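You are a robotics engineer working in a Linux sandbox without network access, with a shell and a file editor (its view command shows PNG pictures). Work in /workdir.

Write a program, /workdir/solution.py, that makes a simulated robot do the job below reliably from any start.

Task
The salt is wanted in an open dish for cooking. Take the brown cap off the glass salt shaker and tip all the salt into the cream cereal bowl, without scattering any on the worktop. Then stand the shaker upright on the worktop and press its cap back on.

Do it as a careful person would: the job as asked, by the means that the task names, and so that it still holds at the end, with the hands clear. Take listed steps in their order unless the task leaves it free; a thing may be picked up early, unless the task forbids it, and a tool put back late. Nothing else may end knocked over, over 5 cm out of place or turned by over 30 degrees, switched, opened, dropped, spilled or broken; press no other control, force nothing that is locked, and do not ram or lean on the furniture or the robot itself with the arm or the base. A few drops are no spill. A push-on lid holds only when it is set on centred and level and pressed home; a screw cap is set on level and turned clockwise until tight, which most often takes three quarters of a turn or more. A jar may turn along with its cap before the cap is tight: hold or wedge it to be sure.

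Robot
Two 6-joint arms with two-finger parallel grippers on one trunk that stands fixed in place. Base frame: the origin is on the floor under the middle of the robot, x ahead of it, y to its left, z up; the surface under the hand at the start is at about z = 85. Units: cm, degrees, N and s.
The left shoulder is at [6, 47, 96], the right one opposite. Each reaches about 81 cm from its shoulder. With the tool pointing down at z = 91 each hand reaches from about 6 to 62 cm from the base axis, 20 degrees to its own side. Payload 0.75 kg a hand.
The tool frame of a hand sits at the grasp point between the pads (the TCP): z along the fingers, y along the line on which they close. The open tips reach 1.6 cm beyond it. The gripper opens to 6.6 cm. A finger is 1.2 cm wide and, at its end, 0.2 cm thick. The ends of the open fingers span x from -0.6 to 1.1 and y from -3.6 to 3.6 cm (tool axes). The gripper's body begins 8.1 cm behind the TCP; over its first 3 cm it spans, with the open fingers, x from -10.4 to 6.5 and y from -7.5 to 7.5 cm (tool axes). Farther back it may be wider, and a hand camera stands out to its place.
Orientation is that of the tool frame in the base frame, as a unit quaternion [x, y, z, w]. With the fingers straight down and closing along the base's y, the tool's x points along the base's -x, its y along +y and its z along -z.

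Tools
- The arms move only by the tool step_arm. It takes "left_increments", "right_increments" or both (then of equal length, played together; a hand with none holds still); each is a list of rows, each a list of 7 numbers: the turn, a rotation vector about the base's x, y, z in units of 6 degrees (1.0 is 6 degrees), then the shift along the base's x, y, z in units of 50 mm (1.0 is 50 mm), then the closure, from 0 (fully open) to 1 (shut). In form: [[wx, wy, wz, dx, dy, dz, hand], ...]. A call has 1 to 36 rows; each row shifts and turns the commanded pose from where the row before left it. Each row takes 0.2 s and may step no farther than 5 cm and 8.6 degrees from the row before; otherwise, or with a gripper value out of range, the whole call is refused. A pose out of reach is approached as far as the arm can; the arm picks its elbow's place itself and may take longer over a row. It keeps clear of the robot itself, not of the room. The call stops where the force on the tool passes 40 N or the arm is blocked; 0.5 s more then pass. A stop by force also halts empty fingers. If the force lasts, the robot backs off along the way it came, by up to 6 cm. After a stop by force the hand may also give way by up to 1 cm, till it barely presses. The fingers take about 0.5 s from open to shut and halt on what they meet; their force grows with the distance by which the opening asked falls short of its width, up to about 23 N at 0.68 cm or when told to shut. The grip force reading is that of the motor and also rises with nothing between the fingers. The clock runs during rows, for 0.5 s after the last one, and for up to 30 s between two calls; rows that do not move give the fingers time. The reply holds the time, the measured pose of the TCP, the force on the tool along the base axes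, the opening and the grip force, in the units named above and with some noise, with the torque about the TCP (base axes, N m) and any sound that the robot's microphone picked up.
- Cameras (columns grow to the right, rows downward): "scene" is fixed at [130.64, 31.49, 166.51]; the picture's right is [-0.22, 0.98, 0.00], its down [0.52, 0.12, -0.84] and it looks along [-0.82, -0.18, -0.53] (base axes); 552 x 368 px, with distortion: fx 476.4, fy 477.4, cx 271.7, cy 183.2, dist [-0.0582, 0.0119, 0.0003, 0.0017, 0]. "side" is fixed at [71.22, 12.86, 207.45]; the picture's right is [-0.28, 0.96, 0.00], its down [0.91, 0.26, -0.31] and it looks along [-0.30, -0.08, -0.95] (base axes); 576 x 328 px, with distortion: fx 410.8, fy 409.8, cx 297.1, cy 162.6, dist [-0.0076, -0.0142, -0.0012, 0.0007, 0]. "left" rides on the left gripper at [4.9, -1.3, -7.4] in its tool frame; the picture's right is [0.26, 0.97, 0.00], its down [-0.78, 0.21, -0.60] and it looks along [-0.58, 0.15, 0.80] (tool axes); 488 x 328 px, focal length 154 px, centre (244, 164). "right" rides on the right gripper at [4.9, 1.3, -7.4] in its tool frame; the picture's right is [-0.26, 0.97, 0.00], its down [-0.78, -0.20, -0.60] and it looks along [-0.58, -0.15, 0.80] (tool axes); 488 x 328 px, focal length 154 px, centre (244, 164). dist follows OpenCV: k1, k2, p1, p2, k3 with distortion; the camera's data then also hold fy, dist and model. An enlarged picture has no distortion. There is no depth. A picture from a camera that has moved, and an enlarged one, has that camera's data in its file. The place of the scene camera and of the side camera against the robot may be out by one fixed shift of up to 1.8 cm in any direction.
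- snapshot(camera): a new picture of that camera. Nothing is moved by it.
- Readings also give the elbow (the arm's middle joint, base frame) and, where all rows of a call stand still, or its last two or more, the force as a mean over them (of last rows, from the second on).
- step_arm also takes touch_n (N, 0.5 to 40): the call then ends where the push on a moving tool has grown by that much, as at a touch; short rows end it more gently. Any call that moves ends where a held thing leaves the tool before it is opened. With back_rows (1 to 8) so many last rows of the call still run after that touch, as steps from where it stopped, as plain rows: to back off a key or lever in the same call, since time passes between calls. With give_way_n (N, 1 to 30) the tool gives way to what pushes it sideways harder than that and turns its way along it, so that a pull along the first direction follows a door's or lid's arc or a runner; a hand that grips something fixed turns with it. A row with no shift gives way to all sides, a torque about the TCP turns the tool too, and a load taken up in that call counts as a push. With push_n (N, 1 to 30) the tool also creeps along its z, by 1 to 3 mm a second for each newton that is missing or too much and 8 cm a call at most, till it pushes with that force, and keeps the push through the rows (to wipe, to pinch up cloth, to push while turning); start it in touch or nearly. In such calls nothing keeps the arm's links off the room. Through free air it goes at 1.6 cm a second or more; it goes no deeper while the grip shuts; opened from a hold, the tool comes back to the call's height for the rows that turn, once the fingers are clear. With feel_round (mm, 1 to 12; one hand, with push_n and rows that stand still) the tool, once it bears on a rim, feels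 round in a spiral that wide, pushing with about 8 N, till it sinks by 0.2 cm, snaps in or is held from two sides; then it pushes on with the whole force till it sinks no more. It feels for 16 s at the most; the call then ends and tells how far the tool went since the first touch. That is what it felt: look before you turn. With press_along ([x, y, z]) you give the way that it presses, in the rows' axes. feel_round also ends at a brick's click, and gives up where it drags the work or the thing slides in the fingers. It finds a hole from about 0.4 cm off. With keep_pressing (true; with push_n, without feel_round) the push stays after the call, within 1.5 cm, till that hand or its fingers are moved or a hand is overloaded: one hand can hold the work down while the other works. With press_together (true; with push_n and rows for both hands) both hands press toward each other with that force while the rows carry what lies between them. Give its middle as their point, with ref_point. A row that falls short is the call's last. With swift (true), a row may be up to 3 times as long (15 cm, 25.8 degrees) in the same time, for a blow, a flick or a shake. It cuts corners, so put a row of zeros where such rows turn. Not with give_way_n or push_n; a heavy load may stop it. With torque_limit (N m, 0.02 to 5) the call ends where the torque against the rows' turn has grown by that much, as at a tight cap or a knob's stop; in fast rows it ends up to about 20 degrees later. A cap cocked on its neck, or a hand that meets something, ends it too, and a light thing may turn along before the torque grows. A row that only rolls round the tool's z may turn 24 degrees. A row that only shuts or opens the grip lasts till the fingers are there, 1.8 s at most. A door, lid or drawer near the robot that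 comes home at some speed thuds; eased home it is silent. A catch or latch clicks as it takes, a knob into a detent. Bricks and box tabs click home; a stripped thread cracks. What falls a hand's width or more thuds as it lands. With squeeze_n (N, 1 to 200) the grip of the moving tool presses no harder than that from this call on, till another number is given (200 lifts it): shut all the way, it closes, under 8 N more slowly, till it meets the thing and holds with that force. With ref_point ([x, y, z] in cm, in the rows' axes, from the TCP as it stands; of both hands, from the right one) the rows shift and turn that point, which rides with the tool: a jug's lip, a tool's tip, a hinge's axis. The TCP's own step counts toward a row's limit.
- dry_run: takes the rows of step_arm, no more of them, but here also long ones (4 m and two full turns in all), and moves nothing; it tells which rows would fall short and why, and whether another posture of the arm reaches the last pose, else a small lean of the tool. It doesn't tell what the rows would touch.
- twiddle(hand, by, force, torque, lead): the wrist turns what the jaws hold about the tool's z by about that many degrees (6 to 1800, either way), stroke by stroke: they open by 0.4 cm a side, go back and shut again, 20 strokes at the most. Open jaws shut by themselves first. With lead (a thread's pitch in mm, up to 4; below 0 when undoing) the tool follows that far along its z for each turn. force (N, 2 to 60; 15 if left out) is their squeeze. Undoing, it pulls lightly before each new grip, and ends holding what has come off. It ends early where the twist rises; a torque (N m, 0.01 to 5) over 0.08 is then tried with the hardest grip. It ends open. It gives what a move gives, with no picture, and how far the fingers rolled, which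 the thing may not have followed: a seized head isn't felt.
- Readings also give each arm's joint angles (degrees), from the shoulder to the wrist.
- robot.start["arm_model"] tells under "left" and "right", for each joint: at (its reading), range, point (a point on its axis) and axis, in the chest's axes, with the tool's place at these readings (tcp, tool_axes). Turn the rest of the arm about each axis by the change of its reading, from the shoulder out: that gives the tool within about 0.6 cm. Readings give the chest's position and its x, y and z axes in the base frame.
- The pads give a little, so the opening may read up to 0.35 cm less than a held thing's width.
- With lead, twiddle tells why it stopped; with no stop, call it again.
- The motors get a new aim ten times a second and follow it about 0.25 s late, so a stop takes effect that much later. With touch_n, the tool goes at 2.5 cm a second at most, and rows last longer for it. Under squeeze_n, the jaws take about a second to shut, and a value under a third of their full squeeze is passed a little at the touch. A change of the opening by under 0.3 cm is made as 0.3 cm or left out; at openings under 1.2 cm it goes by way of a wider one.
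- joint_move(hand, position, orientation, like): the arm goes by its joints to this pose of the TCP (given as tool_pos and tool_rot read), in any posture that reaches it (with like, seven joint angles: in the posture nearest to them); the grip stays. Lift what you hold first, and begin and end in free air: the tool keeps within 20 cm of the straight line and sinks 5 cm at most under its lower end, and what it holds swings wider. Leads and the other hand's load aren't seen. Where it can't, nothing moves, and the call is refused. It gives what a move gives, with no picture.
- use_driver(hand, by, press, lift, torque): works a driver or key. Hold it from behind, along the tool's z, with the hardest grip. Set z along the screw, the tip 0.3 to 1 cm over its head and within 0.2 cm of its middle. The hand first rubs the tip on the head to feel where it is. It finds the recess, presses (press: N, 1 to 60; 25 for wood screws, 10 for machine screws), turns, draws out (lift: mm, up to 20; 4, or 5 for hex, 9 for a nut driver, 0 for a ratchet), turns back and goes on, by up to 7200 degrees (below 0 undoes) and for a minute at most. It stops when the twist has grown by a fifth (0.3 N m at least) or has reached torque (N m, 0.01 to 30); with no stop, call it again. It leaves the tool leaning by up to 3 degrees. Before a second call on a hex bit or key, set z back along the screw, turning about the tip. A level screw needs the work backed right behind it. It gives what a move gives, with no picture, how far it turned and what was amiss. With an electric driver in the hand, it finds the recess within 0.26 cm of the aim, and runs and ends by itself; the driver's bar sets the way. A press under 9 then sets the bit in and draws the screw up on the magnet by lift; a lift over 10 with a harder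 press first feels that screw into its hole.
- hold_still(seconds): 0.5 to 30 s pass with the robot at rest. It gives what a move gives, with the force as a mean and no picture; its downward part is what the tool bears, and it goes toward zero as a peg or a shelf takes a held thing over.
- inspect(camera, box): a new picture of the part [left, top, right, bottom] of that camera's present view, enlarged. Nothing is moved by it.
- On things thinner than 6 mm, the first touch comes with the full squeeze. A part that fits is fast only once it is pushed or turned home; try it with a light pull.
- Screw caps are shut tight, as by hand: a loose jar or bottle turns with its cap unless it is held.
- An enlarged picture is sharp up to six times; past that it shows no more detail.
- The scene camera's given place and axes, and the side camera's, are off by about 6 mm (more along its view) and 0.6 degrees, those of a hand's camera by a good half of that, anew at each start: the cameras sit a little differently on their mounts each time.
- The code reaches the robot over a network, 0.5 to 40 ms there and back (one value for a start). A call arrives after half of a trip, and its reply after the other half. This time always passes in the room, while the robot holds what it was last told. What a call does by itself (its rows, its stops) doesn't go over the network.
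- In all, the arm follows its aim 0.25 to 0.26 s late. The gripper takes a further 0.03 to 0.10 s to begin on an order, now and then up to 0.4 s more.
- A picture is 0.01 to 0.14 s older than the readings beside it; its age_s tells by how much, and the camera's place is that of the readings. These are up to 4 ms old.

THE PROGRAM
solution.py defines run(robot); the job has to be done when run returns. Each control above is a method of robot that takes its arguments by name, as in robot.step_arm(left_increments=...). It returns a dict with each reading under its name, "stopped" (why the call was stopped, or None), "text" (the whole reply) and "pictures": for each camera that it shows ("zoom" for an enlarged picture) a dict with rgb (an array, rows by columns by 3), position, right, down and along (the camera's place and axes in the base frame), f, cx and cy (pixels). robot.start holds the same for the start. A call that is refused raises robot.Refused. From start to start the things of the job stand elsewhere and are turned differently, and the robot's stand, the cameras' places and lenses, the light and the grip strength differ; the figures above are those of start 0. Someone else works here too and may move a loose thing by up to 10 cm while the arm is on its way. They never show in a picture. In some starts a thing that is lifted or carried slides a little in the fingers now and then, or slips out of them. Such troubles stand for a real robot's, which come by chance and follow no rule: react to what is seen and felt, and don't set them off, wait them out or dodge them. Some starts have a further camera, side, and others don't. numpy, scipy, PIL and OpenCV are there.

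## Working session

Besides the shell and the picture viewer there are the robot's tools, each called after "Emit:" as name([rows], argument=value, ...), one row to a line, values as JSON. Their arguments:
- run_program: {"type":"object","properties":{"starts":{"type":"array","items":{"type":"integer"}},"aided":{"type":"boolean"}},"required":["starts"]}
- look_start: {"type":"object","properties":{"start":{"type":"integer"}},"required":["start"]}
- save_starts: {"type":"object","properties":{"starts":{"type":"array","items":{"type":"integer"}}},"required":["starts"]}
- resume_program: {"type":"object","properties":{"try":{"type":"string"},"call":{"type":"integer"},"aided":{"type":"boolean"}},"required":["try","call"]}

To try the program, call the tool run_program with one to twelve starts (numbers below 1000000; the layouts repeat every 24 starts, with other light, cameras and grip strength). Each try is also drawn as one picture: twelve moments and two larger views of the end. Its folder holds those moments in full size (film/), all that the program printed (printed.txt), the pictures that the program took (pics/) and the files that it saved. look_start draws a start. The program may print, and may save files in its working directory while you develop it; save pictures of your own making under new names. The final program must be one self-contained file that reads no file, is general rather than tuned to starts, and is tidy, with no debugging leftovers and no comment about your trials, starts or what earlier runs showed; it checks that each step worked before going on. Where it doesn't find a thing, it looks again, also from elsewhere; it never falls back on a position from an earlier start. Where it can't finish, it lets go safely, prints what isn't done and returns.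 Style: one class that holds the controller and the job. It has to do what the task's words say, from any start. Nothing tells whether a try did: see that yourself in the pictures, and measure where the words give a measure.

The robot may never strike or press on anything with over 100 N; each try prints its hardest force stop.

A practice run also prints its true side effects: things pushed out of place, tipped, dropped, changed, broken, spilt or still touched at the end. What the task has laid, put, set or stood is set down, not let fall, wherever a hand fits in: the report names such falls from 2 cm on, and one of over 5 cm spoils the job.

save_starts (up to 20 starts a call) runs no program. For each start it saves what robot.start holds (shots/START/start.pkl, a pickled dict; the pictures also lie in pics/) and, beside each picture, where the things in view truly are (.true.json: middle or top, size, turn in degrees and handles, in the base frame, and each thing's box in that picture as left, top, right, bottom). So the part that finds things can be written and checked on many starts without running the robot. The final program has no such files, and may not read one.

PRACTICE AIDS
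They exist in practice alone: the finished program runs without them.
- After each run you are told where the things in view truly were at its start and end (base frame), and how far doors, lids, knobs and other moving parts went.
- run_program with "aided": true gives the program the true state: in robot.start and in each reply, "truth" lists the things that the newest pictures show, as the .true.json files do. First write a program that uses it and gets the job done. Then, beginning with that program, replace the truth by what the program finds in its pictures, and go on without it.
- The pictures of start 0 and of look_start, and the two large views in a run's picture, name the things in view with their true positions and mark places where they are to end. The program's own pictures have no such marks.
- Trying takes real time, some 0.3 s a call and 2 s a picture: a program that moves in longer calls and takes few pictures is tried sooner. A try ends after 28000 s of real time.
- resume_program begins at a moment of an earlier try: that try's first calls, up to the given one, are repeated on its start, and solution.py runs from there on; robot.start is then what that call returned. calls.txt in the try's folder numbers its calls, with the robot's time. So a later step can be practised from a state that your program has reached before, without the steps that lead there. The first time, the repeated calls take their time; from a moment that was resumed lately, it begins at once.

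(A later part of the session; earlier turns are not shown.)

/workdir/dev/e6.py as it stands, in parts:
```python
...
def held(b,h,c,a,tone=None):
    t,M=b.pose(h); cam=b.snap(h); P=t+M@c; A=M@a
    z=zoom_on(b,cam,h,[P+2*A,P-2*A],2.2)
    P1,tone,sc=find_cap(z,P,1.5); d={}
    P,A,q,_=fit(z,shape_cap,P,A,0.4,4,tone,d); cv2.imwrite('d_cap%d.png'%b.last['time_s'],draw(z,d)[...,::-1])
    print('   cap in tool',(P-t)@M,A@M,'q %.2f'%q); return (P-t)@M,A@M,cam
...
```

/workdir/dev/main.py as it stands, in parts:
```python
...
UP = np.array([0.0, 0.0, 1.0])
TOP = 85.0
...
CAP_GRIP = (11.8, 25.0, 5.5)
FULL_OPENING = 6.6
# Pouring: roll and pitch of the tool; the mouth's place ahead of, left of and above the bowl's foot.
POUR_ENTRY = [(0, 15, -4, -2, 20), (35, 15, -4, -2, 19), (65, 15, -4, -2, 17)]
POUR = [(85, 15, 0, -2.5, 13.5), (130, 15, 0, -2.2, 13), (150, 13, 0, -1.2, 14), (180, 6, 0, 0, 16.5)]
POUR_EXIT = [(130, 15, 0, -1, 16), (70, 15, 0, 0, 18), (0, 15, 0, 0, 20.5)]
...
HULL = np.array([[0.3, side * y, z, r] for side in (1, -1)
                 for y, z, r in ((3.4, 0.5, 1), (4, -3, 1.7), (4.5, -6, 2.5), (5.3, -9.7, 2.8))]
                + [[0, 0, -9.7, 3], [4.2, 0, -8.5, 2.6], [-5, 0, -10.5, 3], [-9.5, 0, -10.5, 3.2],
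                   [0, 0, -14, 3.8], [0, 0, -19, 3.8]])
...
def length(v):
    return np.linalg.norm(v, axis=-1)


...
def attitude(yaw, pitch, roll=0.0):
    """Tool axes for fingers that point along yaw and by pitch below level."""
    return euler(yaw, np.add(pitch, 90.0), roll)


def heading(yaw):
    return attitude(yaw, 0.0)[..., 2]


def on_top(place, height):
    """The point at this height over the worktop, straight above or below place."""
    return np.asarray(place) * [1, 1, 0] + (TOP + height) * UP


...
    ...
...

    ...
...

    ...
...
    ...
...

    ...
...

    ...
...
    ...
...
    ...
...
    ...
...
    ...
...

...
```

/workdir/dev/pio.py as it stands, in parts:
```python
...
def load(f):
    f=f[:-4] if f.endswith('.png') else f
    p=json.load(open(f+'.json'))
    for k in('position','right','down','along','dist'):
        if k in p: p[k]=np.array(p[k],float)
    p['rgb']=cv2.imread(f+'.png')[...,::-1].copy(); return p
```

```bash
        within, beyond = np.maximum(brown[:, 3 * k:3 * k + n], 0.8 * brown[:, k:k + n]), brown[:, 5 * k:5 * k + n]
        border = 2 * edge / (edge + 0.06) * np.sqrt(within) * (1 - 0.7 * beyond) + 0.3 * np.maximum(within - beyond, 0)
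        strength[on_cap] = border[on_cap]
    moves = list(np.eye(3)) + [np.radians(np.cross(e, points - centre)) for e in np.eye(3)]
    jacobian = np.stack([np.sum(normals * (project(picture, points + 0.01 * m) - pixels), 1) / 0.01 for m in moves], 1)
    return strength * inside(picture, strips[:, 2], 1), jacobian, on_cap


def fit(picture, shape, centre, axis, doubt):
    """Centre, axis and quality of the best pose near the given one; doubt is (across, deep, tilt)."""
    random = np.random.default_rng(0)
    likeness = cap_likeness(picture, centre)
    sight = unit(centre - picture['position'])
    deep = np.outer(sight, sight)
    basis = np.zeros((6, 5))
    basis[:3, :3] = doubt[0] * (np.eye(3) - deep) + doubt[1] * deep
    basis[3:, 3:] = doubt[2] * view_frame(picture, centre, axis)[:, :2]
    weights = np.linspace(2, 0.05, 60) ** 2
    weights /= weights.sum()
    state, covariance = np.zeros(5), np.eye(5)
    for stage in range(5):
        pose = centre + basis[:3] @ state, turn_matrix(basis[3:] @ state) @ axis
        spread = basis @ np.linalg.cholesky(covariance)
        reach = 3 * np.linalg.norm((np.eye(3) - deep) @ spread[:3], 2) + 0.3 * np.linalg.norm(spread[3:], 2) + 0.1
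        profiles = edge_profiles(picture, likeness, shape, *pose, min(reach, 4))
        if profiles is None:
            return centre, axis, 0.0
        strength, jacobian, on_cap = profiles
        half, rows = strength.shape[1] // 2, np.arange(len(strength))
        if stage == 4:
            met = strength[:, half - 1:half + 2].max(1) / np.where(on_cap, 2, 1)
            return *pose, met.mean()
        gain, origin = jacobian @ basis, state
        for _ in range(4):
            root = np.linalg.cholesky(covariance)
            soft = gaussian_filter1d(strength, max(0.6, np.median(length(gain @ root)) / 5), axis=1)
            soft *= strength.max(1).mean() / max(soft.max(1).mean(), 1e-6)
            trials = np.vstack([state, state + random.standard_normal((1500, 5)) @ root.T])
            share, index = np.modf(np.clip((trials - origin) @ gain.T + half, 0, 2 * half - 1e-3))
            index = index.astype(int)
            score = (soft[rows, index] * (1 - share) + soft[rows, index + 1] * share).sum(1) - 0.5 * (trials ** 2).sum(1)
            best = trials[np.argsort(-score)[:len(weights)]]
            state = weights @ best
            covariance = ((best - state).T * weights) @ (best - state) + 0.15 * covariance + 1e-7 * np.eye(5)
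        if stage < 2:
            covariance = 2 * covariance


class SaltJob:
    """Controls the two arms and does the job. A step that goes wrong raises RuntimeError."""

    def __init__(self, robot):
        self.robot = robot
        self.reading = robot.start
        self.fixed = [name for name in ('side', 'scene') if name in robot.start['pictures']]
        self.shoulder, self.links = {}, {}
        for hand, model in robot.start['arm_model'].items():
            joints = np.array([model['point'][i] for i in (1, 3, 5)] + [model['tcp']])
            self.shoulder[hand] = joints[0] + robot.start['chest position']
            self.links[hand] = length(np.diff(joints, axis=0))
        self.closure = {'left': 0.0, 'right': 0.0}
        self.sounds = []
        self.shaker = self.bowl = self.free_area = None
        self.offset = {'left': np.zeros(3), 'right': np.zeros(3)}  # what a camera sees less the common place
        self.held = {}  # centre and axis, in the tool frame, of what each hand holds
        self.stand = {}  # the tool pose in which each hand took hold
        self.yaw = {}

    # Readings and motion

    def pose(self, hand):
        return np.array(self.reading[hand + '_tool_pos']), Rotation.from_quat(self.reading[hand + '_tool_rot']).as_matrix()

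    def holds(self, hand):
        return self.closure[hand] == 1 and self.reading[hand + '_gripper_width'] > 2.3

    def note(self, reply):
        self.reading = reply
        self.sounds += [line for line in reply['text'].splitlines() if line.startswith('heard')]
        if reply['stopped']:
            raise RuntimeError(reply['stopped'])

    def heard(self, word):
        return any(word in sound for sound in self.sounds)

    def follow(self, hand, poses, pace=3.0):
        """Go from each pose to the next in a straight line, by pace cm or twice as many degrees a row."""
        rows = []
        for (start, before), (end, after) in zip(poses, poses[1:]):
            shift, turn = end - start, turn_vector(after @ before.T)
            count = max(1, int(np.ceil(max(length(shift), length(turn) / 2) / pace)))
            rows += [[*(turn / count / 6).tolist(), *(shift / count / 5).tolist(), self.closure[hand]]] * count
        for first in range(0, len(rows), 36):
            self.note(self.robot.step_arm(**{hand + '_increments': rows[first:first + 36]}))

    def shift(self, hand, by, pace=2.0):
        place, axes = self.pose(hand)
        self.follow(hand, [(place, axes), (place + by, axes)], pace)

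    def go(self, hand, place, axes, pace=2.0, within=0.15):
        """Go straight to a pose, and make up for the sag and friction of the joints."""
        for _ in range(3):
            self.follow(hand, [self.pose(hand), (place, axes)], pace)
            now, now_axes = self.pose(hand)
            if length(place - now) < within and length(turn_vector(axes @ now_axes.T)) < 6 * within:
                break

    def swing(self, hand, place, axes):
        """Go to a pose in free air by even joint motion, which keeps the wrist off its dead point."""
        start, end = self.posture(hand, *self.pose(hand)), self.posture(hand, place, axes)
        steps = np.linspace(0, 1, int(np.abs(end - start).max() / 3.5) + 2)
        self.follow(hand, [self.pose_in(hand, start + (end - start) * s) for s in steps], 4.0)
        self.go(hand, place, axes, within=0.8)

    def set_fingers(self, hand, opening):
        self.closure[hand] = 1 - opening / FULL_OPENING
        self.follow(hand, [self.pose(hand)] * 6)

    def park(self, hand):
        place = self.shoulder[hand] * [1, 0.94, 0] + [22, 0, TOP + 32]
        if length(self.pose(hand)[0] - place) > 6:
            self.swing(hand, place, attitude(0, 90))

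    def withdraw(self, hand):
        """Open the fingers and draw the hand back and up from the shaker."""
        place, axes = self.pose(hand)
        self.set_fingers(hand, CAP_GRIP[2])
        back = -unit(axes[:, 2] * [1, 1, 0])
        rise = max(TOP + 21 - place[2], 0)
        self.follow(hand, [(place, axes), (place + 4 * back + 0.2 * rise * UP, axes), (place + 9 * back + rise * UP, axes)], 2.0)

    # Arm geometry

    def posture(self, hand, place, axes):
        """Azimuth, slopes of upper arm and forearm, and the wrist's roll, bend and roll for a pose."""
        upper, fore, tool = self.links[hand]
        wrist = place - tool * axes[..., 2] - self.shoulder[hand]
        reach = length(wrist)
        azimuth = np.degrees(np.arctan2(wrist[..., 1], wrist[..., 0]))
        slope = np.degrees(np.arcsin(wrist[..., 2] / reach))
        rise, fall = (np.degrees(np.arccos(np.clip((reach ** 2 + a * a - b * b) / (2 * reach * a), -1, 1)))
                      for a, b in ((upper, fore), (fore, upper)))
        local = np.swapaxes(attitude(azimuth, fall - slope), -1, -2) @ axes
        roll, bend, twist = np.degrees([np.arctan2(local[..., 1, 2], local[..., 0, 2]),
                                        np.arccos(np.clip(local[..., 2, 2], -1, 1)),
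                                        np.arctan2(local[..., 2, 1], -local[..., 2, 0])])
        return np.array([azimuth, slope + rise, slope - fall, roll, bend, twist])

    def pose_in(self, hand, posture):
        upper, fore = attitude(posture[0], -posture[1:3])
        axes = fore @ euler(*posture[3:])
        return self.shoulder[hand] + self.links[hand] @ [upper[:, 2], fore[:, 2], axes[:, 2]], axes

    def slack(self, hand, place, axes, side):
        """Room to the arm's limits, about in cm, with the wrist bent to one side (1 left, -1 right)."""
        _, _, _, roll, bend, twist = self.posture(hand, place, axes)
        reach = length(place - self.links[hand][2] * axes[..., 2] - self.shoulder[hand])
        sideways = side * np.degrees(np.arcsin(np.sin(np.radians(roll)) * np.sin(np.radians(bend))))
        return np.min([self.links[hand][:2].sum() - 2.5 - reach, reach - 18, (sideways - 6) / 3,
                       (118 - bend) / 3, (170 - np.abs(roll)) / 5, (170 - np.abs(twist)) / 5], 0)

    # Planning

    @staticmethod
    def look_pose(place, yaw):
        return on_top(place, 19) - 8 * heading(yaw), attitude(yaw, 40)

    def grip_room(self, hand, places, yaws, grip, side):
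        """Room for this grip and the way to it, for each place of the shaker (rows) and yaw (columns)."""
        height, pitch, _ = grip
        places = places[:, None]
        poses = [(on_top(places, height + up) - back * heading(yaws), attitude(yaws, pitch)) for back, up in ((0.3, 0), (4, 2))]
        poses.append(self.look_pose(places, yaws))
        return np.min([np.minimum(self.slack(hand, *pose, side), hand_clearance(*pose, self.bowl) - 0.5) for pose in poses], 0)

    def two_hand_room(self, places):
        """For each place: the room for both hands at once, and the yaws of the right and left one."""
        yaws = np.arange(-30.0, 75, 3)
        right = self.grip_room('right', places, yaws, NECK_GRIP, -1)
        left = self.grip_room('left', places, yaws - 110, CAP_GRIP, -1)
        apart = (yaws[:, None] - (yaws - 110) - 118) / 4
        room = np.minimum(np.minimum(right[:, :, None], left[:, None]), apart).reshape(len(places), -1)
        i, j = np.divmod(room.argmax(1), len(yaws))
        return room.max(1), yaws[i], yaws[j] - 110

    def better_place(self):
        """A place where both hands have more room at the shaker, or None if it stands well enough."""
        here = self.two_hand_room(self.shaker[None])[0][0]
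        places = level_grid(*self.free_area, CAP_MID, 2.0).reshape(-1, 3)
        places = places[length((places - self.bowl)[:, :2]) > BOWL_R + 7]
        room = self.two_hand_room(places)[0]
        best = np.argmax(np.minimum(room, 4) - 0.03 * length(places - self.shaker))
        return places[best] if here < min(1.8, room[best] - 1) else None

    def carry_plan(self, goal):
        """The hand to carry the shaker to goal, and its yaws at both ends."""
        plans = []
        for hand in self.shoulder:
            toward = self.shaker - self.shoulder[hand]
            yaws = np.degrees(np.arctan2(toward[1], toward[0])) + np.arange(-54.0, 55, 3)
            for side in (1, -1):
                room = np.minimum(self.grip_room(hand, np.array([self.shaker, goal]), yaws, NECK_GRIP, side), 6)
                room = np.minimum(room[0][:, None], room[1]) - 0.01 * np.abs(yaws[:, None] - yaws)
                i, j = np.unravel_index(room.argmax(), room.shape)
                plans.append((room[i, j], hand, yaws[i], yaws[j]))
        room, *plan = max(plans)
        if room < -1.5:
            raise RuntimeError('neither hand has room to take the shaker')
        return plan

    def pour_poses(self, rim, yaw, stages):
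        """Tool poses that put the held shaker through these stages over the bowl with this rim."""
        mouth, axis = self.held['right']
        level = align(axis, UP @ attitude(0, NECK_GRIP[1]))
        poses = []
        for roll, pitch, ahead, left, height in stages:
            axes = attitude(yaw, pitch, -roll) @ level
            aim = rim + ahead * heading(yaw) + left * heading(yaw + 90) + (height - BOWL_H) * UP
            poses.append((aim - axes @ mouth, axes))
        return poses

    def pour_yaw(self, rim):
        def merit(yaw):
            room = min(self.slack('right', *pose, -1) for pose in self.pour_poses(rim, yaw, POUR_ENTRY + POUR))
            return min(room, 4) - abs(yaw) / 25
        return max(np.arange(-45.0, 46, 5), key=merit)

    # Seeing

    def snapshot(self, camera):
        return self.robot.snapshot(camera=camera)['pictures'][camera]

    def close_up(self, camera, view, points, margin):
        """An enlarged picture of these points, which the camera's whole picture view shows."""
        size = np.array(view['rgb'].shape[1::-1])
        pixels = project(view, np.array(points))
        extent = np.ptp(pixels, axis=0) + 2 * margin * pixels_per_cm(view, np.mean(points, 0))
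        box = size * np.clip((extent / size).max(), 1 / 6, 1)
        corner = np.clip((pixels.min(0) + pixels.max(0) - box) / 2, 0, size - box)
        box = [int(round(edge)) for edge in (*corner, *(corner + box))]
        return self.robot.inspect(camera=camera, box=box)['pictures']['zoom']

    def measure(self, camera, shape, centre, axis, doubt, view=None, span=(2, -7)):
        """Centre and axis of a shape that is about here, from a close-up of that span of it, or None."""
        picture = self.close_up(camera, view or self.snapshot(camera), [centre + s * axis for s in span], 1.8 + doubt[0])
        centre, axis, quality = fit(picture, shape, centre, axis, doubt)
        return (centre, axis) if quality > 0.4 else None

    def find_shaker(self, camera, view, low, high):
        doubt = (0.3, 0.3, 1.5) if camera in self.fixed else (0.4, 1.5, 4)
        for score, place in scan(view, capped_shape, brownish, level_grid(low, high, CAP_MID, 0.3)):
            found = score > 0.25 and self.measure(camera, capped_shape, place, UP, doubt, view, (2, -10))
            if found:
                return found
        return None

    @staticmethod
    def find_bowl(view, low, high):
        score, rim = scan(view, rim_shape, creamy, level_grid(low, high, BOWL_H, 0.35))[0]
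        return rim if score > 0.5 else None

    def survey(self, cameras, with_shaker=True):
        """Look for the bowl and the closed shaker, note their places, and tell whether both were seen."""
        low, high = (24, -48), (80, 38)
        bowl = shaker = None
        for camera in cameras:
            view = self.snapshot(camera)
            rim = self.find_bowl(view, low, high)
            if rim is not None and bowl is not None:
                self.offset.setdefault(camera, rim - bowl)
            offset = self.offset.get(camera, np.zeros(3))
            if rim is not None and bowl is None:
                self.offset[camera] = offset
                self.bowl = bowl = on_top(rim - offset, BOWL_H)
            if with_shaker and shaker is None:
                found = self.find_shaker(camera, view, low, high)
                if found:
                    self.shaker = shaker = on_top(found[0] - offset, CAP_MID)
            if bowl is not None and (shaker is not None or not with_shaker) and set(cameras) <= set(self.offset):
                break
        return bowl is not None and (shaker is not None or not with_shaker)

    def find_things(self):
        """Find shaker and bowl with the fixed cameras, and failing that with the hands' own."""
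        self.shaker = self.bowl = None
        self.survey(self.fixed)
        for hand in self.shoulder:
            self.park(hand)
        if self.shaker is None or self.bowl is None:
            self.survey(self.fixed)
        for hand, y in (('left', 12), ('right', -18), ('left', 0), ('right', 0)):
            if self.shaker is None or self.bowl is None:
                self.swing(hand, np.array([32.0, y, TOP + 30]), attitude(-np.sign(self.shoulder[hand][1]) * 20, 80))
                self.survey([hand])
                self.park(hand)
        if self.shaker is None or self.bowl is None:
            raise RuntimeError('the shaker or the bowl is nowhere to be seen')
        if self.free_area is None:
            (x, y, _), (bowl_x, bowl_y, _) = self.shaker, self.bowl
            self.free_area = (min(x, bowl_x, 42), bowl_y + 4), (max(x, bowl_x, 56), max(y, bowl_y + 22) + 1)

    def held_pose(self, hand):
        place, axes = self.pose(hand)
        centre, axis = self.held[hand]
        return place + axes @ centre, axes @ axis

    def note_held(self, hand, centre, axis):
        place, axes = self.pose(hand)
        self.held[hand] = (centre - place) @ axes, axis @ axes

    def check_held(self, hand, shape, view=None):
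        """See how the thing lies in the fingers, since it may have slid."""
        if not self.holds(hand):
            raise RuntimeError(f'the {hand} hand has lost its hold')
        view = view or self.snapshot(hand)
        span = (2, -2) if shape is cap_shape else (1.5, -8)
        for doubt in ((0.3, 0.3, 4), (0.8, 0.6, 12)):
            found = self.measure(hand, shape, *self.held_pose(hand), doubt, view, span)
            if found:
                return self.note_held(hand, *found)
        raise RuntimeError(f'the {hand} camera does not show what the hand holds')

    # Taking and setting down

    def sight_shaker(self, hand, yaw):
        """Bring the hand up to the closed shaker; its cap and axis as this hand sees them."""
        expected = self.shaker + self.offset[hand]
        self.swing(hand, *self.look_pose(expected, yaw))
        found = self.find_shaker(hand, self.snapshot(hand), expected - 13, expected + 13)
        if not found:
            raise RuntimeError(f'the {hand} camera does not show the shaker')
        if not self.holds('right'):
            before = np.array([self.shaker, self.bowl])
            self.survey(self.fixed)
            if length(np.array([self.shaker, self.bowl]) - before).max() > 2.5 or length(found[0] - expected) > 7:
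                raise RuntimeError('the shaker or the bowl has been moved')
        self.offset[hand] = found[0] - self.shaker
        return found

    def take_hold(self, hand, yaw, grip):
        """Close in on the closed shaker under the hand camera's guidance, and grip it."""
        height, pitch, opening = grip
        cap, axis = self.sight_shaker(hand, yaw)
        self.set_fingers(hand, opening)
        for back, up in ((5.5, 3), (3, 0.5), (0.3, 0), (0.3, 0), (0.3, 0)):
            lean = align(UP, axis)
            place = cap + (height + up - CAP_MID) * axis - back * lean @ heading(yaw)
            if length(place - self.pose(hand)[0]) < 0.2:
                break
            self.go(hand, place, lean @ attitude(yaw, pitch), 1.5, 0.15 + 0.1 * up)
            found = self.measure(hand, capped_shape, cap, axis, (0.6, 0.7, 3) if back > 5 else (0.35, 0.4, 2))
            if not found:
                raise RuntimeError('the shaker is no longer where it was seen')
            cap, axis = found[0], unit(axis + found[1])
        self.set_fingers(hand, 0)
        if not self.holds(hand):
            raise RuntimeError(f'the {hand} hand has closed on nothing')
        self.note_held(hand, cap, axis)
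        self.stand[hand] = cap, axis

    def lower(self, hand, way, limit):
        """Go on along way in short steps till the hand is held up; tell whether it was."""
        gone = [self.pose(hand)[0] @ way]
        while gone[-1] - gone[0] < limit:
            self.shift(hand, 0.6 * way, 0.3)
            gone.append(self.pose(hand)[0] @ way)
            if len(gone) > 3 and gone[-1] - gone[-3] < 0.3:
                return True
        return False

    def set_down(self, hand, centre, axis, yaw):
        """Stand the held shaker up so that its measured point comes to centre, and loosen the grip."""
        point, own_axis = self.held[hand]
        axes = align(attitude(yaw, NECK_GRIP[1]) @ own_axis, axis) @ attitude(yaw, NECK_GRIP[1])
        place = centre - axes @ point
        self.go(hand, place + max(self.pose(hand)[0][2] - place[2], 3) * axis, axes, within=0.8)
        self.go(hand, place + 1.5 * axis, axes, 1.5, 0.3)
        if not self.lower(hand, -axis, 5):
            raise RuntimeError('the shaker has not met the worktop')
        self.shift(hand, 1.2 * axis)
        self.set_fingers(hand, 4.8)

    # The steps of the job

    def move_shaker(self, goal):
        hand, yaw, end_yaw = self.carry_plan(goal)
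        self.take_hold(hand, yaw, NECK_GRIP)
        cap, axis = self.stand[hand]
        along = np.linspace(0, 1, 12)
        path, yaws = self.shaker + np.outer(along, goal - self.shaker), yaw + along * (end_yaw - yaw)
        gap = min(hand_clearance(on_top(path, NECK_GRIP[0] + 2), attitude(yaws, NECK_GRIP[1]), self.bowl).min(),
                  bowl_clearance(on_top(path, 3), 2.8, self.bowl))
        place, axes = self.pose(hand)
        self.go(hand, place + (3.5 if gap > 1 else 10) * UP, axes, 1.5, 0.6)
        self.check_held(hand, capped_shape)
        self.set_down(hand, goal + self.offset[hand], turn_matrix((end_yaw - yaw) * UP) @ axis, end_yaw)
        self.withdraw(hand)
        self.park(hand)

    def hold_shaker(self):
        """Grip the shaker's neck at a place where the other hand can get at the cap."""
        self.find_things()
        goal = self.better_place()
        if goal is not None:
            self.move_shaker(goal)
            self.find_things()
        room, self.yaw['right'], self.yaw['left'] = (column[0] for column in self.two_hand_room(self.shaker[None]))
        if room < -1:
            raise RuntimeError('there is no room for both hands at the shaker')
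        self.take_hold('right', self.yaw['right'], NECK_GRIP)

    def take_cap_off(self):
        self.take_hold('left', self.yaw['left'], CAP_GRIP)
        cap, axis = self.stand['left']
        self.shift('left', 5.5 * axis, 0.5)
        view = self.snapshot('left')
        self.check_held('left', cap_shape, view)
        mouth = cap + (MOUTH_H - CAP_MID) * axis
        if not self.measure('left', open_shape, mouth, axis, (0.5, 0.6, 3), view, (0.5, -2.5)):
            raise RuntimeError('the mouth of the shaker has not come free')
        cap, axis = self.held['right']
        self.held['right'] = cap + (MOUTH_H - CAP_MID) * axis, axis
        place, axes = self.pose('left')
        self.go('left', place - max(10, self.bowl[1] + 30 - place[1]) * heading(self.yaw['left']), axes, within=0.8)

    def pour(self):
        hand = 'right'
        self.survey(self.fixed, with_shaker=False)
        place, axes = self.pose(hand)
        self.go(hand, place + 9.5 * UP, axes, 1.5, 0.8)
        self.check_held(hand, open_shape)
        rim = self.bowl + self.offset[hand]
        yaw = self.pour_yaw(rim)
        self.follow(hand, [self.pose(hand)] + self.pour_poses(rim, yaw, POUR_ENTRY), 2.5)
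        self.go(hand, *self.pour_poses(rim, yaw, POUR_ENTRY)[-1], within=0.5)
        view = self.snapshot(hand)
        rim, _, quality = fit(view, rim_shape, rim, UP, (1.5, 1.2, 3))
        if quality < 0.35:
            raise RuntimeError('the bowl is not under the hand')
        self.check_held(hand, open_shape, view)
        poses = self.pour_poses(rim, yaw, POUR)
        self.go(hand, *poses[0], within=0.4)
        self.follow(hand, [self.pose(hand)] + poses[1:], 1.7)
        self.note(self.robot.hold_still(seconds=2.5))
        self.snapshot(hand)
        self.follow(hand, [self.pose(hand)] + self.pour_poses(rim, yaw, POUR_EXIT), 3.5)

    def stand_shaker(self):
        self.check_held('right', open_shape)
        cap, axis = self.stand['right']
        self.set_down('right', cap + (MOUTH_H - CAP_MID) * axis, axis, self.yaw['right'])

    def press_cap_on(self):
        hand = 'left'
        cap, axis = self.stand[hand]
        mouth = cap + (MOUTH_H - CAP_MID) * axis
        usual = align(UP, axis) @ attitude(self.yaw[hand], CAP_GRIP[1])
        self.check_held(hand, cap_shape)
        for gap in (3, 1.6, 0.9, 0.9, 0.9, 0.9):
            centre, own_axis = self.held[hand]
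            axes = align(usual @ own_axis, axis) @ usual
            self.go(hand, mouth + (gap + CAP_H / 2) * axis - axes @ centre, axes, 1.5, 0.06 * gap + 0.03)
            view = self.snapshot(hand)
            if gap > 1:
                self.check_held(hand, cap_shape, view)
            found = self.measure(hand, open_shape, mouth, axis, (0.8, 0.8, 2) if gap > 2 else (0.25, 0.3, 1.5), view, (0.5, -2.5))
            if not found:
                raise RuntimeError('the left camera does not show the mouth of the shaker')
            mouth = found[0]
            centre, own_axis = self.held_pose(hand)
            if gap < 1 and length(np.cross(centre - CAP_H / 2 * own_axis - mouth, axis)) < 0.1:
                break
        self.sounds.clear()
        start, pushed = self.pose(hand)[0], 0.0
        while not self.heard('snap') and pushed - (start - self.pose(hand)[0]) @ axis < 4.5:
            self.shift(hand, -0.6 * axis, 0.3)
            pushed += 0.6
        self.shift(hand, 0.6 * (pushed - (start - self.pose(hand)[0]) @ axis) * axis, 0.6)
        if not self.heard('snap'):
            raise RuntimeError('the cap has not snapped home')

    def leave(self):
        for hand in ('left', 'right'):
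            self.withdraw(hand)
        for hand in ('left', 'right'):
            self.park(hand)

    def run(self):
        self.hold_shaker()
        self.take_cap_off()
        self.pour()
        self.stand_shaker()
        self.press_cap_on()
        self.leave()


def run(robot):
    SaltJob(robot).run()
E
cat > dev/wrap.py <<'E'


# ---- development wrapper ----
import sys as _sys, traceback as _tb, pickle as _pk
np.set_printoptions(precision=2, suppress=True, linewidth=220, legacy='1.25')
_G = dict(job=None, n=0, truth=None, fits=[], depth=0)
def _p(*a):
    j = _G['job']; print('%6.1f' % (j.reading['time_s'] if j else 0), ' ' * _G['depth'], *a, file=_G['log'], flush=True)
def _true():
    T = _G['truth'] or []
    return ' '.join('%s%s/%d' % (t['name'][:4], t['centre'], t['tilt']) for t in T if t['name'] in ('salt shaker', 'cereal bowl') or (t['name'] == 'lid' and abs(max(t['size']) - 3.7) < .15 and min(t['size']) > 3))
class _R:
    def __init__(s, r): s.r = r; s.start = r.start; s.Refused = r.Refused
    def __getattr__(s, n):
        def f(**k):
            r = getattr(s.r, n)(**k); _G['n'] += 1
            if r.get('truth'): _G['truth'] = r['truth']
            if n in ('step_arm', 'hold_still'):
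                h = 'left' if 'left_increments' in k else 'right'
                extra = [l for l in r['text'].split('\n') if l.startswith(('heard', 'stop')) or 'short' in l or 'reach' in l]
                _p('  #%d %s %s n=%d' % (_G['n'], n[:4], h[0], len(k.get(h + '_increments', []))), np.array(r[h + '_tool_pos']), 'q', np.round(np.delete(r[h + '_joint angles'], 2)), 'F', np.round(r[h + '_ft_force']), 'w', r[h + '_gripper_width'], *extra)
            return r
        return f
_fit, _scan = fit, scan
def fit(picture, shape, centre, axis, doubt):
    c, a, q = _fit(picture, shape, centre, axis, doubt); i = len(_G['fits'])
    _p('  #%d FIT%d' % (_G['n'], i), shape.__name__, c, np.degrees(a[:2]).round(1), 'd', c - centre, 'q %.2f' % q, '|', _true())
    _G['fits'].append(dict(pic=picture, shape=shape.__name__, centre=centre, axis=axis, doubt=doubt, out=(c, a, q), truth=_G['truth'], t=_G['job'].reading['time_s']))
    return c, a, q
def scan(picture, shape, colour, grid, *a, **k):
    r = _scan(picture, shape, colour, grid, *a, **k); _p('  #%d SCAN' % _G['n'], shape.__name__, *['%.2f %s' % (x[0], x[1][:2].round(1)) for x in r], '|', _true()); return r
def _trace(name):
    f = getattr(SaltJob, name)
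    def g(self, *a, **k):
        _p('>', name, *[x for x in a if not isinstance(x, dict) and not callable(x) and np.size(x) < 5]); _G['depth'] += 1
        try:
            r = f(self, *a, **k)
            if r is not None: _p('=', name, r)
            return r
        except Exception as e:
            _p('!', name, repr(e)); raise
        finally: _G['depth'] -= 1
    setattr(SaltJob, name, g)
for _n in TRACED:
    if hasattr(SaltJob, _n): _trace(_n)
def run(robot):
    _G['log'] = open('log.txt', 'w'); job = _G['job'] = SaltJob(_R(robot))
    try: job.run()
    except Exception: _p(_tb.format_exc()); print('EXC', _tb.format_exc().strip().split('\n')[-1])
    _pk.dump(_G['fits'], open('fits.pkl', 'wb'))
E
cat > dev/mkd.sh <<'E'
#!/bin/bash
cd /workdir; (cat dev/main.py; echo "TRACED='park withdraw better_place carry_plan pour_yaw find_things sight_shaker take_hold lower set_down move_shaker hold_shaker take_cap_off pour stand_shaker press_cap_on leave'.split()"; [ -n "$1" ] && cat dev/$1.py; cat dev/wrap.py) > solution.py
E
cat > dev/t8.py <<'E'
import sys,pickle,time; sys.path.insert(0,'dev')
from main import *
np.set_printoptions(precision=1,suppress=True,linewidth=200,legacy='1.25')
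class R: pass
for s,T in enumerate(pickle.load(open('dev/lay.pkl','rb'))[:24]):
    r=R(); r.start=pickle.load(open(f'shots/{s}/start.pkl','rb')); j=SaltJob(r); t=time.time()
    j.shaker=on_top(T['salt shaker']['centre'],11); j.bowl=on_top(T['cereal bowl']['centre'],6.8)
    (x, y, _), (bowl_x, bowl_y, _) = j.shaker, j.bowl
    j.free_area = (min(x, bowl_x, 42), bowl_y + 4), (max(x, bowl_x, 56), max(y, bowl_y + 22) + 1)
    g=j.better_place(); line=f'{s} {j.shaker[:2]} {j.bowl[:2]} here {np.ravel(j.two_hand_room(j.shaker[None]))}'
    if g is not None:
        hand,yaw,end_yaw=j.carry_plan(g); along = np.linspace(0, 1, 12)
        path, yaws = j.shaker + np.outer(along, g - j.shaker), yaw + along * (end_yaw - yaw)
        gap = min(hand_clearance(on_top(path, NECK_GRIP[0] + 2), attitude(yaws, NECK_GRIP[1]), j.bowl).min(),bowl_clearance(on_top(path, 3), 2.8, j.bowl))
        line+=f' -> {g[:2]} {np.ravel(j.two_hand_room(g[None]))} {hand} {yaw:.0f} {end_yaw:.0f} gap {gap:.1f}'
    j.held['right']=(np.array([-3.2,0,-.55]),UP@attitude(0,15)); y=j.pour_yaw(j.bowl); P=j.pour_poses(j.bowl,y,POUR_ENTRY+POUR+POUR_EXIT)
    print(line,'pour',y,'%.1f'%min(j.slack('right',*p,-1) for p in P),'%.2fs'%(time.time()-t))
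print(np.array([hand_clearance(*p,j.bowl) for p in P]),[j.posture('right',*p) for p in P])
print(j.posture('left',*j.pose('left')),r.start['left_joint angles'],j.pose_in('left',j.posture('left',*j.pose('left'))),j.pose('left'),type(r.start['pictures']['scene']['position']))
E
python dev/t8.py; python -c "
import pickle
print([T['dish rack'] for T in pickle.load(open('/workdir/dev/lay.pkl','rb')) if 'dish rack' in T][:1])"
```

```text
0 [50.5 -4.8] [ 42.5 -18.7] here [ -1.1  21.  -95. ] -> [42.   3.3] [   4.3   27.  -110. ] left -76 -76 gap 5.5 pour 0.0 8.6 0.08s
1 [52.  10.7] [47.5 -2.1] here [  -1.4   21.  -107. ] -> [42.  15.9] [   2.3   39.  -125. ] left -92 -92 gap 3.4 pour 0.0 6.7 0.07s
2 [46.  15.9] [ 40.7 -16.2] here [   2.   45. -116.] pour 0.0 8.8 0.10s
3 [46.9 12.8] [39.  -9.1] here [   2.   33. -113.] pour 0.0 9.6 0.09s
4 [57.2 10. ] [ 39.9 -13.9] here [  0.5  39.  -89. ] -> [43.9 10.1] [   4.4   30.  -113. ] left -6 -6 gap 10.3 pour 0.0 9.0 0.12s
5 [33.1 10.2] [48.9  0.8] here [   6.6   27.  -131. ] pour 5.0 5.0 0.10s
6 [43.8 -2.7] [ 34.5 -16.3] here [  -0.7    3.  -113. ] -> [36.5  3.7] [   4.   12. -122.] left -95 -95 gap 6.3 pour 0.0 8.5 0.14s
7 [52.  -6.1] [ 37.9 -10. ] here [ -3.1  42.  -95. ] -> [37.9 12. ] [   4.   27. -128.] left -79 -79 gap 2.5 pour 0.0 9.4 0.12s
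8 [59.1 -1.6] [ 42.5 -10.3] here [ -2.7  27.  -83. ] -> [42.  11.7] [   3.8   30.  -119. ] left -60 -69 gap 5.7 pour 0.0 9.7 0.12s
9 [53.2 -6.1] [ 43.5 -23.4] here [ -0.4  33.  -86. ] -> [42.  -1.4] [   4.   30. -104.] left -30 -30 gap 7.3 pour 0.0 7.5 0.09s
10 [37.3 18.8] [ 43.4 -11.1] here [   3.   48. -134.] pour 0.0 9.6 0.13s
11 [47.  -3.9] [ 42.1 -27.2] here [  2.5  33.  -95. ] pour 0.0 4.0 0.07s
12 [46.8 14.6] [42.2 -6.1] here [   0.8   36.  -116. ] -> [42.  15.9] [   2.4   39.  -125. ] left -92 -92 gap 11.0 pour 0.0 10.4 0.09s
13 [54.1  4.1] [ 45.5 -12.5] here [ -0.6  21.  -95. ] -> [44.   9.5] [   4.7   27.  -110. ] left -78 -81 gap 8.2 pour 0.0 9.5 0.08s
14 [36.1 20.5] [48.  -5.8] here [   2.4   54.  -137. ] pour 0.0 9.7 0.11s
15 [44.  -1.3] [ 64.1 -26.4] here [   3.8   33.  -101. ] pour 0.0 4.7 0.14s
16 [49.3 10.8] [ 56.2 -13.5] here [   3.5   36.  -101. ] pour 0.0 10.3 0.10s
17 [47.  10.3] [ 51.1 -15.8] here [   4.8   36.  -104. ] pour 0.0 9.3 0.09s
18 [66.3  9.9] [43.7 -9.6] here [ -5.3  42.  -83. ] -> [42.  12.4] [   3.9   33.  -119. ] left -14 -11 gap 8.3 pour 0.0 9.9 0.15s
19 [48.2 -2. ] [ 60.9 -16.9] here [  2.5  33.  -95. ] pour 0.0 8.9 0.10s
20 [45.3 -2.2] [ 41.2 -30.9] here [  3.2  33.  -98. ] pour -15.0 5.1 0.11s
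21 [33.6 12.3] [ 59.3 -13.9] here [   7.6   39.  -125. ] pour 0.0 9.2 0.15s
22 [64.6  9.1] [54.3 -6.3] here [ -3.5  45.  -83. ] -> [46.   9.7] [   4.3   30.  -107. ] left -54 -72 gap 5.5 pour 0.0 6.8 0.11s
23 [60.2  9.9] [42.7 -2.3] here [ -1.9  45.  -89. ] -> [42.  19.7] [   1.   51. -131.] left -67 -88 gap 8.2 pour 0.0 8.8 0.10s
[7.7 6.2 4.3 1.2 2.8 2.3 2.3 5.6 4.9 6.3] [array([ 72.9,  53.8, -27.3, -83.8,  68.2, 113.9]), array([ 72. ,  56.3, -29.9, -85.3,  67.2,  81.6]), array([ 71.2,  57. , -32.1, -86.7,  66.3,  53.9]), array([ 65.4,  53.1, -35. , -91.2,  61.5,  37. ]), array([ 65.2,  53. , -31. , -89.1,  61.3, -12.6]), array([ 66.3,  51.2, -27.4, -88.7,  63.2, -35.7]), array([ 68.4,  47.7, -23.4, -93.1,  67.8, -67.1]), array([ 65.9,  53.9, -25. , -85.6,  62.2, -19.3]), array([ 67.1,  52.8, -26.6, -85.9,  63.1,  42.5]), array([ 69.1,  48.7, -22.6, -83.3,  65.3, 108.4])]
[-59.6  64.2  25.6  -0.1 116.1 -59.6] [59.6, 14.7, 0.0, 49.7, 0.1, 116.2, 59.6] (array([ 26.3,  12.3, 116.5]), array([[-1.,  0., -0.],
       [-0.,  1.,  0.],
       [ 0.,  0., -1.]])) (array([ 26.3,  12.3, 116.5]), array([[-1.,  0., -0.],
       [-0.,  1.,  0.],
       [ 0.,  0., -1.]])) <class 'numpy.ndarray'>
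[{'name': 'dish rack', 'centre': [61.8, -49.9, 97.4], 'size': [31.9, 56.8, 24.8], 'yaw': -90.0, 'tilt': 0, 'foot_top_z': [85.0, 109.8]}]
```

```bash
cd /workdir; python - <<'E'
s=open('dev/main.py').read()
s=s.replace("POUR = [(85, 15, 0, -2.5, 13.5), (130, 15, 0, -2.2, 13), (150, 13, 0, -1.2, 14), (180, 6, 0, 0, 16.5)]","POUR = [(85, 15, 0, -2.5, 14.3), (130, 15, 0, -2.2, 13.7), (150, 13, 0, -1.2, 14.3), (180, 6, 0, 0, 16.5)]")
s=s.replace("""        place = self.shoulder[hand] * [1, 0.94, 0] + [22, 0, TOP + 32]
        if length(self.pose(hand)[0] - place) > 6:
            self.swing(hand, place, attitude(0, 90))""","""        if length(self.pose(hand)[0] - PARKED[hand]) > 6:
            self.swing(hand, PARKED[hand], attitude(0, 90))""")
s=s.replace("FULL_OPENING = 6.6\n","FULL_OPENING = 6.6\nPARKED = {'left': np.array([28, 44, TOP + 32]), 'right': np.array([25, -26, TOP + 33])}\n")
open('dev/main.py','w').write(s)
E
cat > dev/t9.py <<'E'
import sys,pickle,time; sys.path.insert(0,'dev')
from main import *
np.set_printoptions(precision=1,suppress=True,linewidth=200,legacy='1.25')
class R: pass
def balls(j,h,p,R):
    q=j.posture(h,p,R); up,fo=attitude(q[0],-q[1:3]); e=j.shoulder[h]+30.6*up[:,2]
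    return np.vstack([np.c_[p+HULL[:,:3]@R.T,HULL[:,3]],[[*(e+s*fo[:,2]),3.2] for s in range(0,30,4)]])
def boxd(b,lo,hi): return (length(np.maximum(np.maximum(lo-b[:,:3],b[:,:3]-hi),0))-b[:,3]).min()
def dd(a,b): return (length(a[:,None,:3]-b[None,:,:3])-a[:,None,3]-b[None,:,3]).min()
for s,T in enumerate(pickle.load(open('dev/lay.pkl','rb'))[:24]):
    r=R(); r.start=pickle.load(open(f'shots/{s}/start.pkl','rb')); j=SaltJob(r)
    j.shaker=on_top(T['salt shaker']['centre'],11); j.bowl=on_top(T['cereal bowl']['centre'],6.8)
    (x, y, _), (bowl_x, bowl_y, _) = j.shaker, j.bowl
    j.free_area = (min(x, bowl_x, 42), bowl_y + 4), (max(x, bowl_x, 56), max(y, bowl_y + 22) + 1)
    w=T['middle worktop']['top']; lo=np.array([w[0]-27,w[1]-65,85]); hi=np.array([w[0]+30,w[1]-33,110])
    def path(h,a,b):
        a,b=j.posture(h,*a),j.posture(h,*b); return [balls(j,h,*j.pose_in(h,a+(b-a)*s)) for s in np.linspace(0,1,25)]
    park={h:(PARKED[h],attitude(0,90)) for h in PARKED}; line=f'{s:2d}'
    line+=' toPark rack %.1f'%min(boxd(b,lo,hi) for b in path('right',j.pose('right'),park['right']))
    g=j.better_place()
    if g is not None:
        h,yaw,e=j.carry_plan(g); P=path(h,park[h],j.look_pose(j.shaker,yaw)); o=balls(j,'right',*park['right'])
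        line+=' carry: other %.1f shaker %.1f low %.1f'%(min(dd(b,o) for b in P),min(dd(b,np.array([[*j.shaker,2.6]])) for b in P),min((b[:,2]-b[:,3]).min() for b in P)); j.shaker=g
    _,yr,yl=np.ravel(j.two_hand_room(j.shaker[None])); S=np.array([[*j.shaker,2.6]])
    P=path('right',park['right'],j.look_pose(j.shaker,yr)); gr=balls(j,'right',on_top(j.shaker,7.1),attitude(yr,15))
    line+=' | right rack %.1f other %.1f shaker %.1f low %.1f'%(min(boxd(b,lo,hi) for b in P+[gr]),min(dd(b,balls(j,'left',*park['left'])) for b in P),min(dd(b,S) for b in P),min((b[:,2]-b[:,3]).min() for b in P))
    P=path('left',park['left'],j.look_pose(j.shaker,yl)); gl=balls(j,'left',on_top(j.shaker,11.8),attitude(yl,25))
    line+=' | left other %.1f grip %.1f shaker %.1f low %.1f'%(min(dd(b,gr) for b in P),dd(gl,gr),min(dd(b,S) for b in P),min((b[:,2]-b[:,3]).min() for b in P))
    j.held['right']=(np.array([-3.2,0,-.55]),UP@attitude(0,15)); y=j.pour_yaw(j.bowl); P=j.pour_poses(j.bowl,y,POUR_ENTRY+POUR+POUR_EXIT)
    wl=balls(j,'left',on_top(j.shaker,15)-max(10,j.bowl[1]+30-j.shaker[1])*heading(yl),attitude(yl,25))
    print(line,'| pour rack %.1f other %.1f'%(min(boxd(balls(j,'right',*p),lo,hi) for p in P),min(dd(balls(j,'right',*p),wl) for p in P)))
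E
python dev/t9.py; bash dev/mkd.sh
```

```text
 0 toPark rack 17.4 carry: other 28.9 shaker 7.7 low 102.4 | right rack 17.4 other 35.2 shaker 7.7 low 102.4 | left other 9.4 grip 1.4 shaker 7.7 low 102.4 | pour rack 12.8 other 24.7
 1 toPark rack 9.4 carry: other 44.6 shaker 7.7 low 102.4 | right rack 4.3 other 25.0 shaker 7.7 low 102.4 | left other 11.1 grip 1.5 shaker 7.7 low 102.4 | pour rack 8.7 other 20.2
 2 toPark rack 5.2 | right rack 10.4 other 27.0 shaker 7.7 low 102.4 | left other 10.9 grip 1.4 shaker 7.7 low 102.4 | pour rack 5.3 other 36.0
 3 toPark rack 11.1 | right rack 10.2 other 28.3 shaker 7.7 low 102.4 | left other 10.0 grip 1.4 shaker 7.7 low 102.4 | pour rack 12.5 other 27.8
 4 toPark rack 11.1 carry: other 29.8 shaker 7.5 low 102.4 | right rack 10.0 other 29.5 shaker 7.7 low 102.4 | left other 9.8 grip 1.4 shaker 7.7 low 102.4 | pour rack 7.7 other 28.2
 5 toPark rack 5.3 | right rack 4.3 other 28.3 shaker 7.5 low 102.4 | left other 10.8 grip 1.4 shaker 7.7 low 102.4 | pour rack 8.0 other 16.6
 6 toPark rack 15.7 carry: other 29.6 shaker 7.7 low 102.4 | right rack 15.7 other 31.8 shaker 7.4 low 102.4 | left other 9.1 grip 1.5 shaker 7.7 low 102.4 | pour rack 15.3 other 23.1
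 7 toPark rack 17.4 carry: other 28.7 shaker 7.7 low 102.4 | right rack 17.4 other 26.4 shaker 7.7 low 102.4 | left other 10.6 grip 1.4 shaker 7.7 low 102.4 | pour rack 21.7 other 23.7
 8 toPark rack 17.4 carry: other 33.5 shaker 7.7 low 102.4 | right rack 17.4 other 27.6 shaker 7.7 low 102.4 | left other 10.2 grip 1.3 shaker 7.7 low 102.4 | pour rack 20.3 other 24.4
 9 toPark rack 15.7 carry: other 20.7 shaker 7.7 low 102.4 | right rack 15.7 other 40.2 shaker 7.7 low 102.4 | left other 9.1 grip 1.5 shaker 7.7 low 102.4 | pour rack 8.1 other 24.1
10 toPark rack 5.2 | right rack 10.5 other 22.8 shaker 7.7 low 102.4 | left other 11.6 grip 1.8 shaker 7.7 low 102.4 | pour rack 10.4 other 27.9
11 toPark rack 23.8 | right rack 23.1 other 44.0 shaker 7.7 low 102.4 | left other 8.6 grip 1.5 shaker 7.7 low 102.4 | pour rack 9.9 other 26.5
12 toPark rack 5.2 carry: other 45.4 shaker 7.7 low 102.4 | right rack 4.3 other 25.0 shaker 7.7 low 102.4 | left other 11.1 grip 1.5 shaker 7.7 low 102.4 | pour rack 5.4 other 24.0
13 toPark rack 11.1 carry: other 38.3 shaker 7.7 low 102.4 | right rack 10.0 other 29.6 shaker 7.7 low 102.4 | left other 9.4 grip 1.4 shaker 7.7 low 102.4 | pour rack 9.0 other 24.4
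14 toPark rack 5.2 | right rack 5.0 other 21.8 shaker 7.7 low 102.4 | left other 11.3 grip 1.6 shaker 7.7 low 102.4 | pour rack 5.7 other 22.4
15 toPark rack 17.4 | right rack 17.2 other 40.9 shaker 7.7 low 102.4 | left other 9.1 grip 1.5 shaker 7.7 low 102.4 | pour rack 4.9 other 25.6
16 toPark rack 11.1 | right rack 10.0 other 31.2 shaker 7.7 low 102.4 | left other 9.4 grip 1.4 shaker 7.7 low 102.4 | pour rack 5.4 other 25.1
17 toPark rack 11.1 | right rack 9.9 other 31.1 shaker 7.7 low 102.4 | left other 9.6 grip 1.4 shaker 7.7 low 102.4 | pour rack 5.7 other 27.5
18 toPark rack 8.7 carry: other 35.9 shaker 7.7 low 102.4 | right rack 9.6 other 27.4 shaker 7.7 low 102.4 | left other 10.4 grip 1.4 shaker 7.7 low 102.4 | pour rack 7.2 other 23.9
19 toPark rack 17.4 | right rack 17.3 other 42.3 shaker 7.7 low 102.4 | left other 8.6 grip 1.5 shaker 7.7 low 102.4 | pour rack 10.8 other 20.6
20 toPark rack 23.8 | right rack 23.4 other 42.0 shaker 7.7 low 102.4 | left other 8.9 grip 1.5 shaker 7.7 low 102.4 | pour rack 9.9 other 28.9
21 toPark rack 11.1 | right rack 10.2 other 27.8 shaker 7.7 low 102.4 | left other 11.1 grip 1.5 shaker 7.7 low 102.4 | pour rack 4.3 other 24.5
22 toPark rack 11.1 carry: other 44.2 shaker 7.7 low 102.4 | right rack 9.9 other 30.2 shaker 7.7 low 102.4 | left other 9.4 grip 1.4 shaker 7.7 low 102.4 | pour rack 9.8 other 20.7
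23 toPark rack 5.3 carry: other 44.8 shaker 7.7 low 102.4 | right rack 5.0 other 23.2 shaker 7.7 low 102.4 | left other 11.6 grip 1.8 shaker 7.7 low 102.4 | pour rack 9.2 other 23.1
```

Emit:
run_program(starts=[17,0,5], aided=true)

```text
start 17: the program ran to its end; ended at 55 s after 63 calls; force stops 0; side effects: salt shaker/cap is still touched; picture: runs/013_start17/film.png
truly, at the start (base frame, cm): salt shaker middle [47.0, 10.3, 90.2], turned 4.0 degrees; cereal bowl middle [51.1, -15.8, 88.4], turned -35.0 degrees; middle worktop top [60.0, -1.0, 85.0], turned -90.0 degrees; lid middle [47.0, 10.3, 96.0], turned 4.0 degrees
truly, at the end (base frame, cm): salt shaker middle [48.7, 11.4, 90.2], turned 2.0 degrees; cereal bowl middle [51.1, -15.8, 88.4], turned -35.0 degrees; middle worktop top [60.0, -1.0, 85.0], turned -90.0 degrees; lid middle [48.2, 19.5, 97.2], turned -2.0 degrees; cutlery drawer middle [51.5, -12.0, 68.8], slid to 0.0 (shut 0.0, open 40.0)
truly, parts that move: cutlery drawer slides from 0 (shut) to 400 (open) mm: 0 at the start, 0 to 0 on the way, 0 at the end; right plus key slides from 0 (shut) to 2 (open) mm: -0 at the start, -0 to -0 on the way, -0 at the end; right minus key slides from 0 (shut) to 2 (open) mm: -0 at the start, -0 to -0 on the way, -0 at the end; right ring button slides from 0 (shut) to 2 (open) mm: -0 at the start, -0 to -0 on the way, -0 at the end; grill control flap turns from 0 (shut) to 42 (open) degrees: -0 at the start, -0 to -0 on the way, -0 at the end
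EXC RuntimeError: stopped in row 7 (right hand): the held thing left the tool; the commanded pose is now the measured one

start 0: the program ran to its end; ended at 170 s after 190 calls; force stops 0; side effects: salt shaker/cap is still touched; picture: runs/013_start0/film.png
truly, at the start (base frame, cm): salt shaker middle [50.5, -4.8, 90.2], turned 1.0 degrees; cereal bowl middle [42.5, -18.7, 88.4], turned -103.0 degrees; middle worktop top [60.0, -11.0, 85.0], turned -90.0 degrees; lid middle [50.5, -4.8, 96.0], turned 1.0 degrees; right ring button middle [39.0, 44.0, 85.7], slid to -0.0 (shut 0.0, open 0.2); right minus key middle [39.0, 39.8, 85.7], slid to -0.0 (shut 0.0, open 0.2); right plus key middle [39.0, 35.6, 85.7], slid to -0.0 (shut 0.0, open 0.2); left plus key middle [39.0, 67.6, 85.7], slid to -0.0 (shut 0.0, open 0.2); left minus key middle [39.0, 71.8, 85.7], slid to -0.0 (shut 0.0, open 0.2); left ring button middle [39.0, 76.0, 85.7], slid to -0.0 (shut 0.0, open 0.2); lid middle [39.5, 88.4, 106.8], turned -18.0 degrees
truly, at the end (base frame, cm): salt shaker middle [42.7, 1.6, 90.2], turned -2.0 degrees; cereal bowl middle [42.5, -18.7, 88.4], turned -103.0 degrees; middle worktop top [60.0, -11.0, 85.0], turned -90.0 degrees; lid middle [42.6, 1.6, 94.0], turned -2.0 degrees; right plus key middle [39.0, 35.6, 85.7], slid to -0.0 (shut 0.0, open 0.2); right minus key middle [39.0, 39.8, 85.7], slid to -0.0 (shut 0.0, open 0.2); right ring button middle [39.0, 44.0, 85.7], slid to -0.0 (shut 0.0, open 0.2)
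truly, parts that move: right ring button slides from 0 (shut) to 2 (open) mm: -0 at the start, -0 to -0 on the way, -0 at the end; right minus key slides from 0 (shut) to 2 (open) mm: -0 at the start, -0 to -0 on the way, -0 at the end; right plus key slides from 0 (shut) to 2 (open) mm: -0 at the start, -0 to -0 on the way, -0 at the end; left plus key slides from 0 (shut) to 2 (open) mm: -0 at the start, -0 to -0 on the way, -0 at the end; left minus key slides from 0 (shut) to 2 (open) mm: -0 at the start, -0 to -0 on the way, -0 at the end; left ring button slides from 0 (shut) to 2 (open) mm: -0 at the start, -0 to -0 on the way, -0 at the end; cutlery drawer slides from 0 (shut) to 400 (open) mm: 0 at the start, 0 to 0 on the way, 0 at the end; grill control flap turns from 0 (shut) to 42 (open) degrees: -0 at the start, -0 to -0 on the way, -0 at the end
EXC RuntimeError: the cap has not snapped home

start 5: the program ran to its end; ended at 130 s after 138 calls; force stops 0; side effects: salt shaker/cap is still touched; picture: runs/013_start5/film.png
truly, at the start (base frame, cm): salt shaker middle [33.1, 10.2, 90.2], turned -178.0 degrees; cereal bowl middle [48.9, 0.8, 88.4], turned -90.0 degrees; middle worktop top [60.0, 9.0, 85.0], turned -90.0 degrees; lid middle [33.1, 10.2, 96.0], turned -178.0 degrees; dish rack middle [61.8, -39.9, 97.4], turned -90.0 degrees; drip tray middle [61.1, -43.5, 88.4], turned -90.0 degrees
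truly, at the end (base frame, cm): salt shaker middle [33.6, 11.0, 90.2], turned -169.0 degrees; cereal bowl middle [48.9, 0.8, 88.4], turned -90.0 degrees; middle worktop top [60.0, 9.0, 85.0], turned -90.0 degrees; lid middle [32.9, 10.4, 96.3], turned -170.0 degrees; cutlery drawer middle [51.5, -2.0, 68.8], slid to 0.0 (shut 0.0, open 40.0)
truly, parts that move: right plus key slides from 0 (shut) to 2 (open) mm: -0 at the start, -0 to -0 on the way, -0 at the end; right minus key slides from 0 (shut) to 2 (open) mm: -0 at the start, -0 to -0 on the way, -0 at the end; right ring button slides from 0 (shut) to 2 (open) mm: -0 at the start, -0 to -0 on the way, -0 at the end; cutlery drawer slides from 0 (shut) to 400 (open) mm: 0 at the start, 0 to 0 on the way, 0 at the end; hob power button slides from 0 (shut) to 2 (open) mm: -0 at the start, -0 to -0 on the way, -0 at the end
EXC RuntimeError: the cap has not snapped home
```

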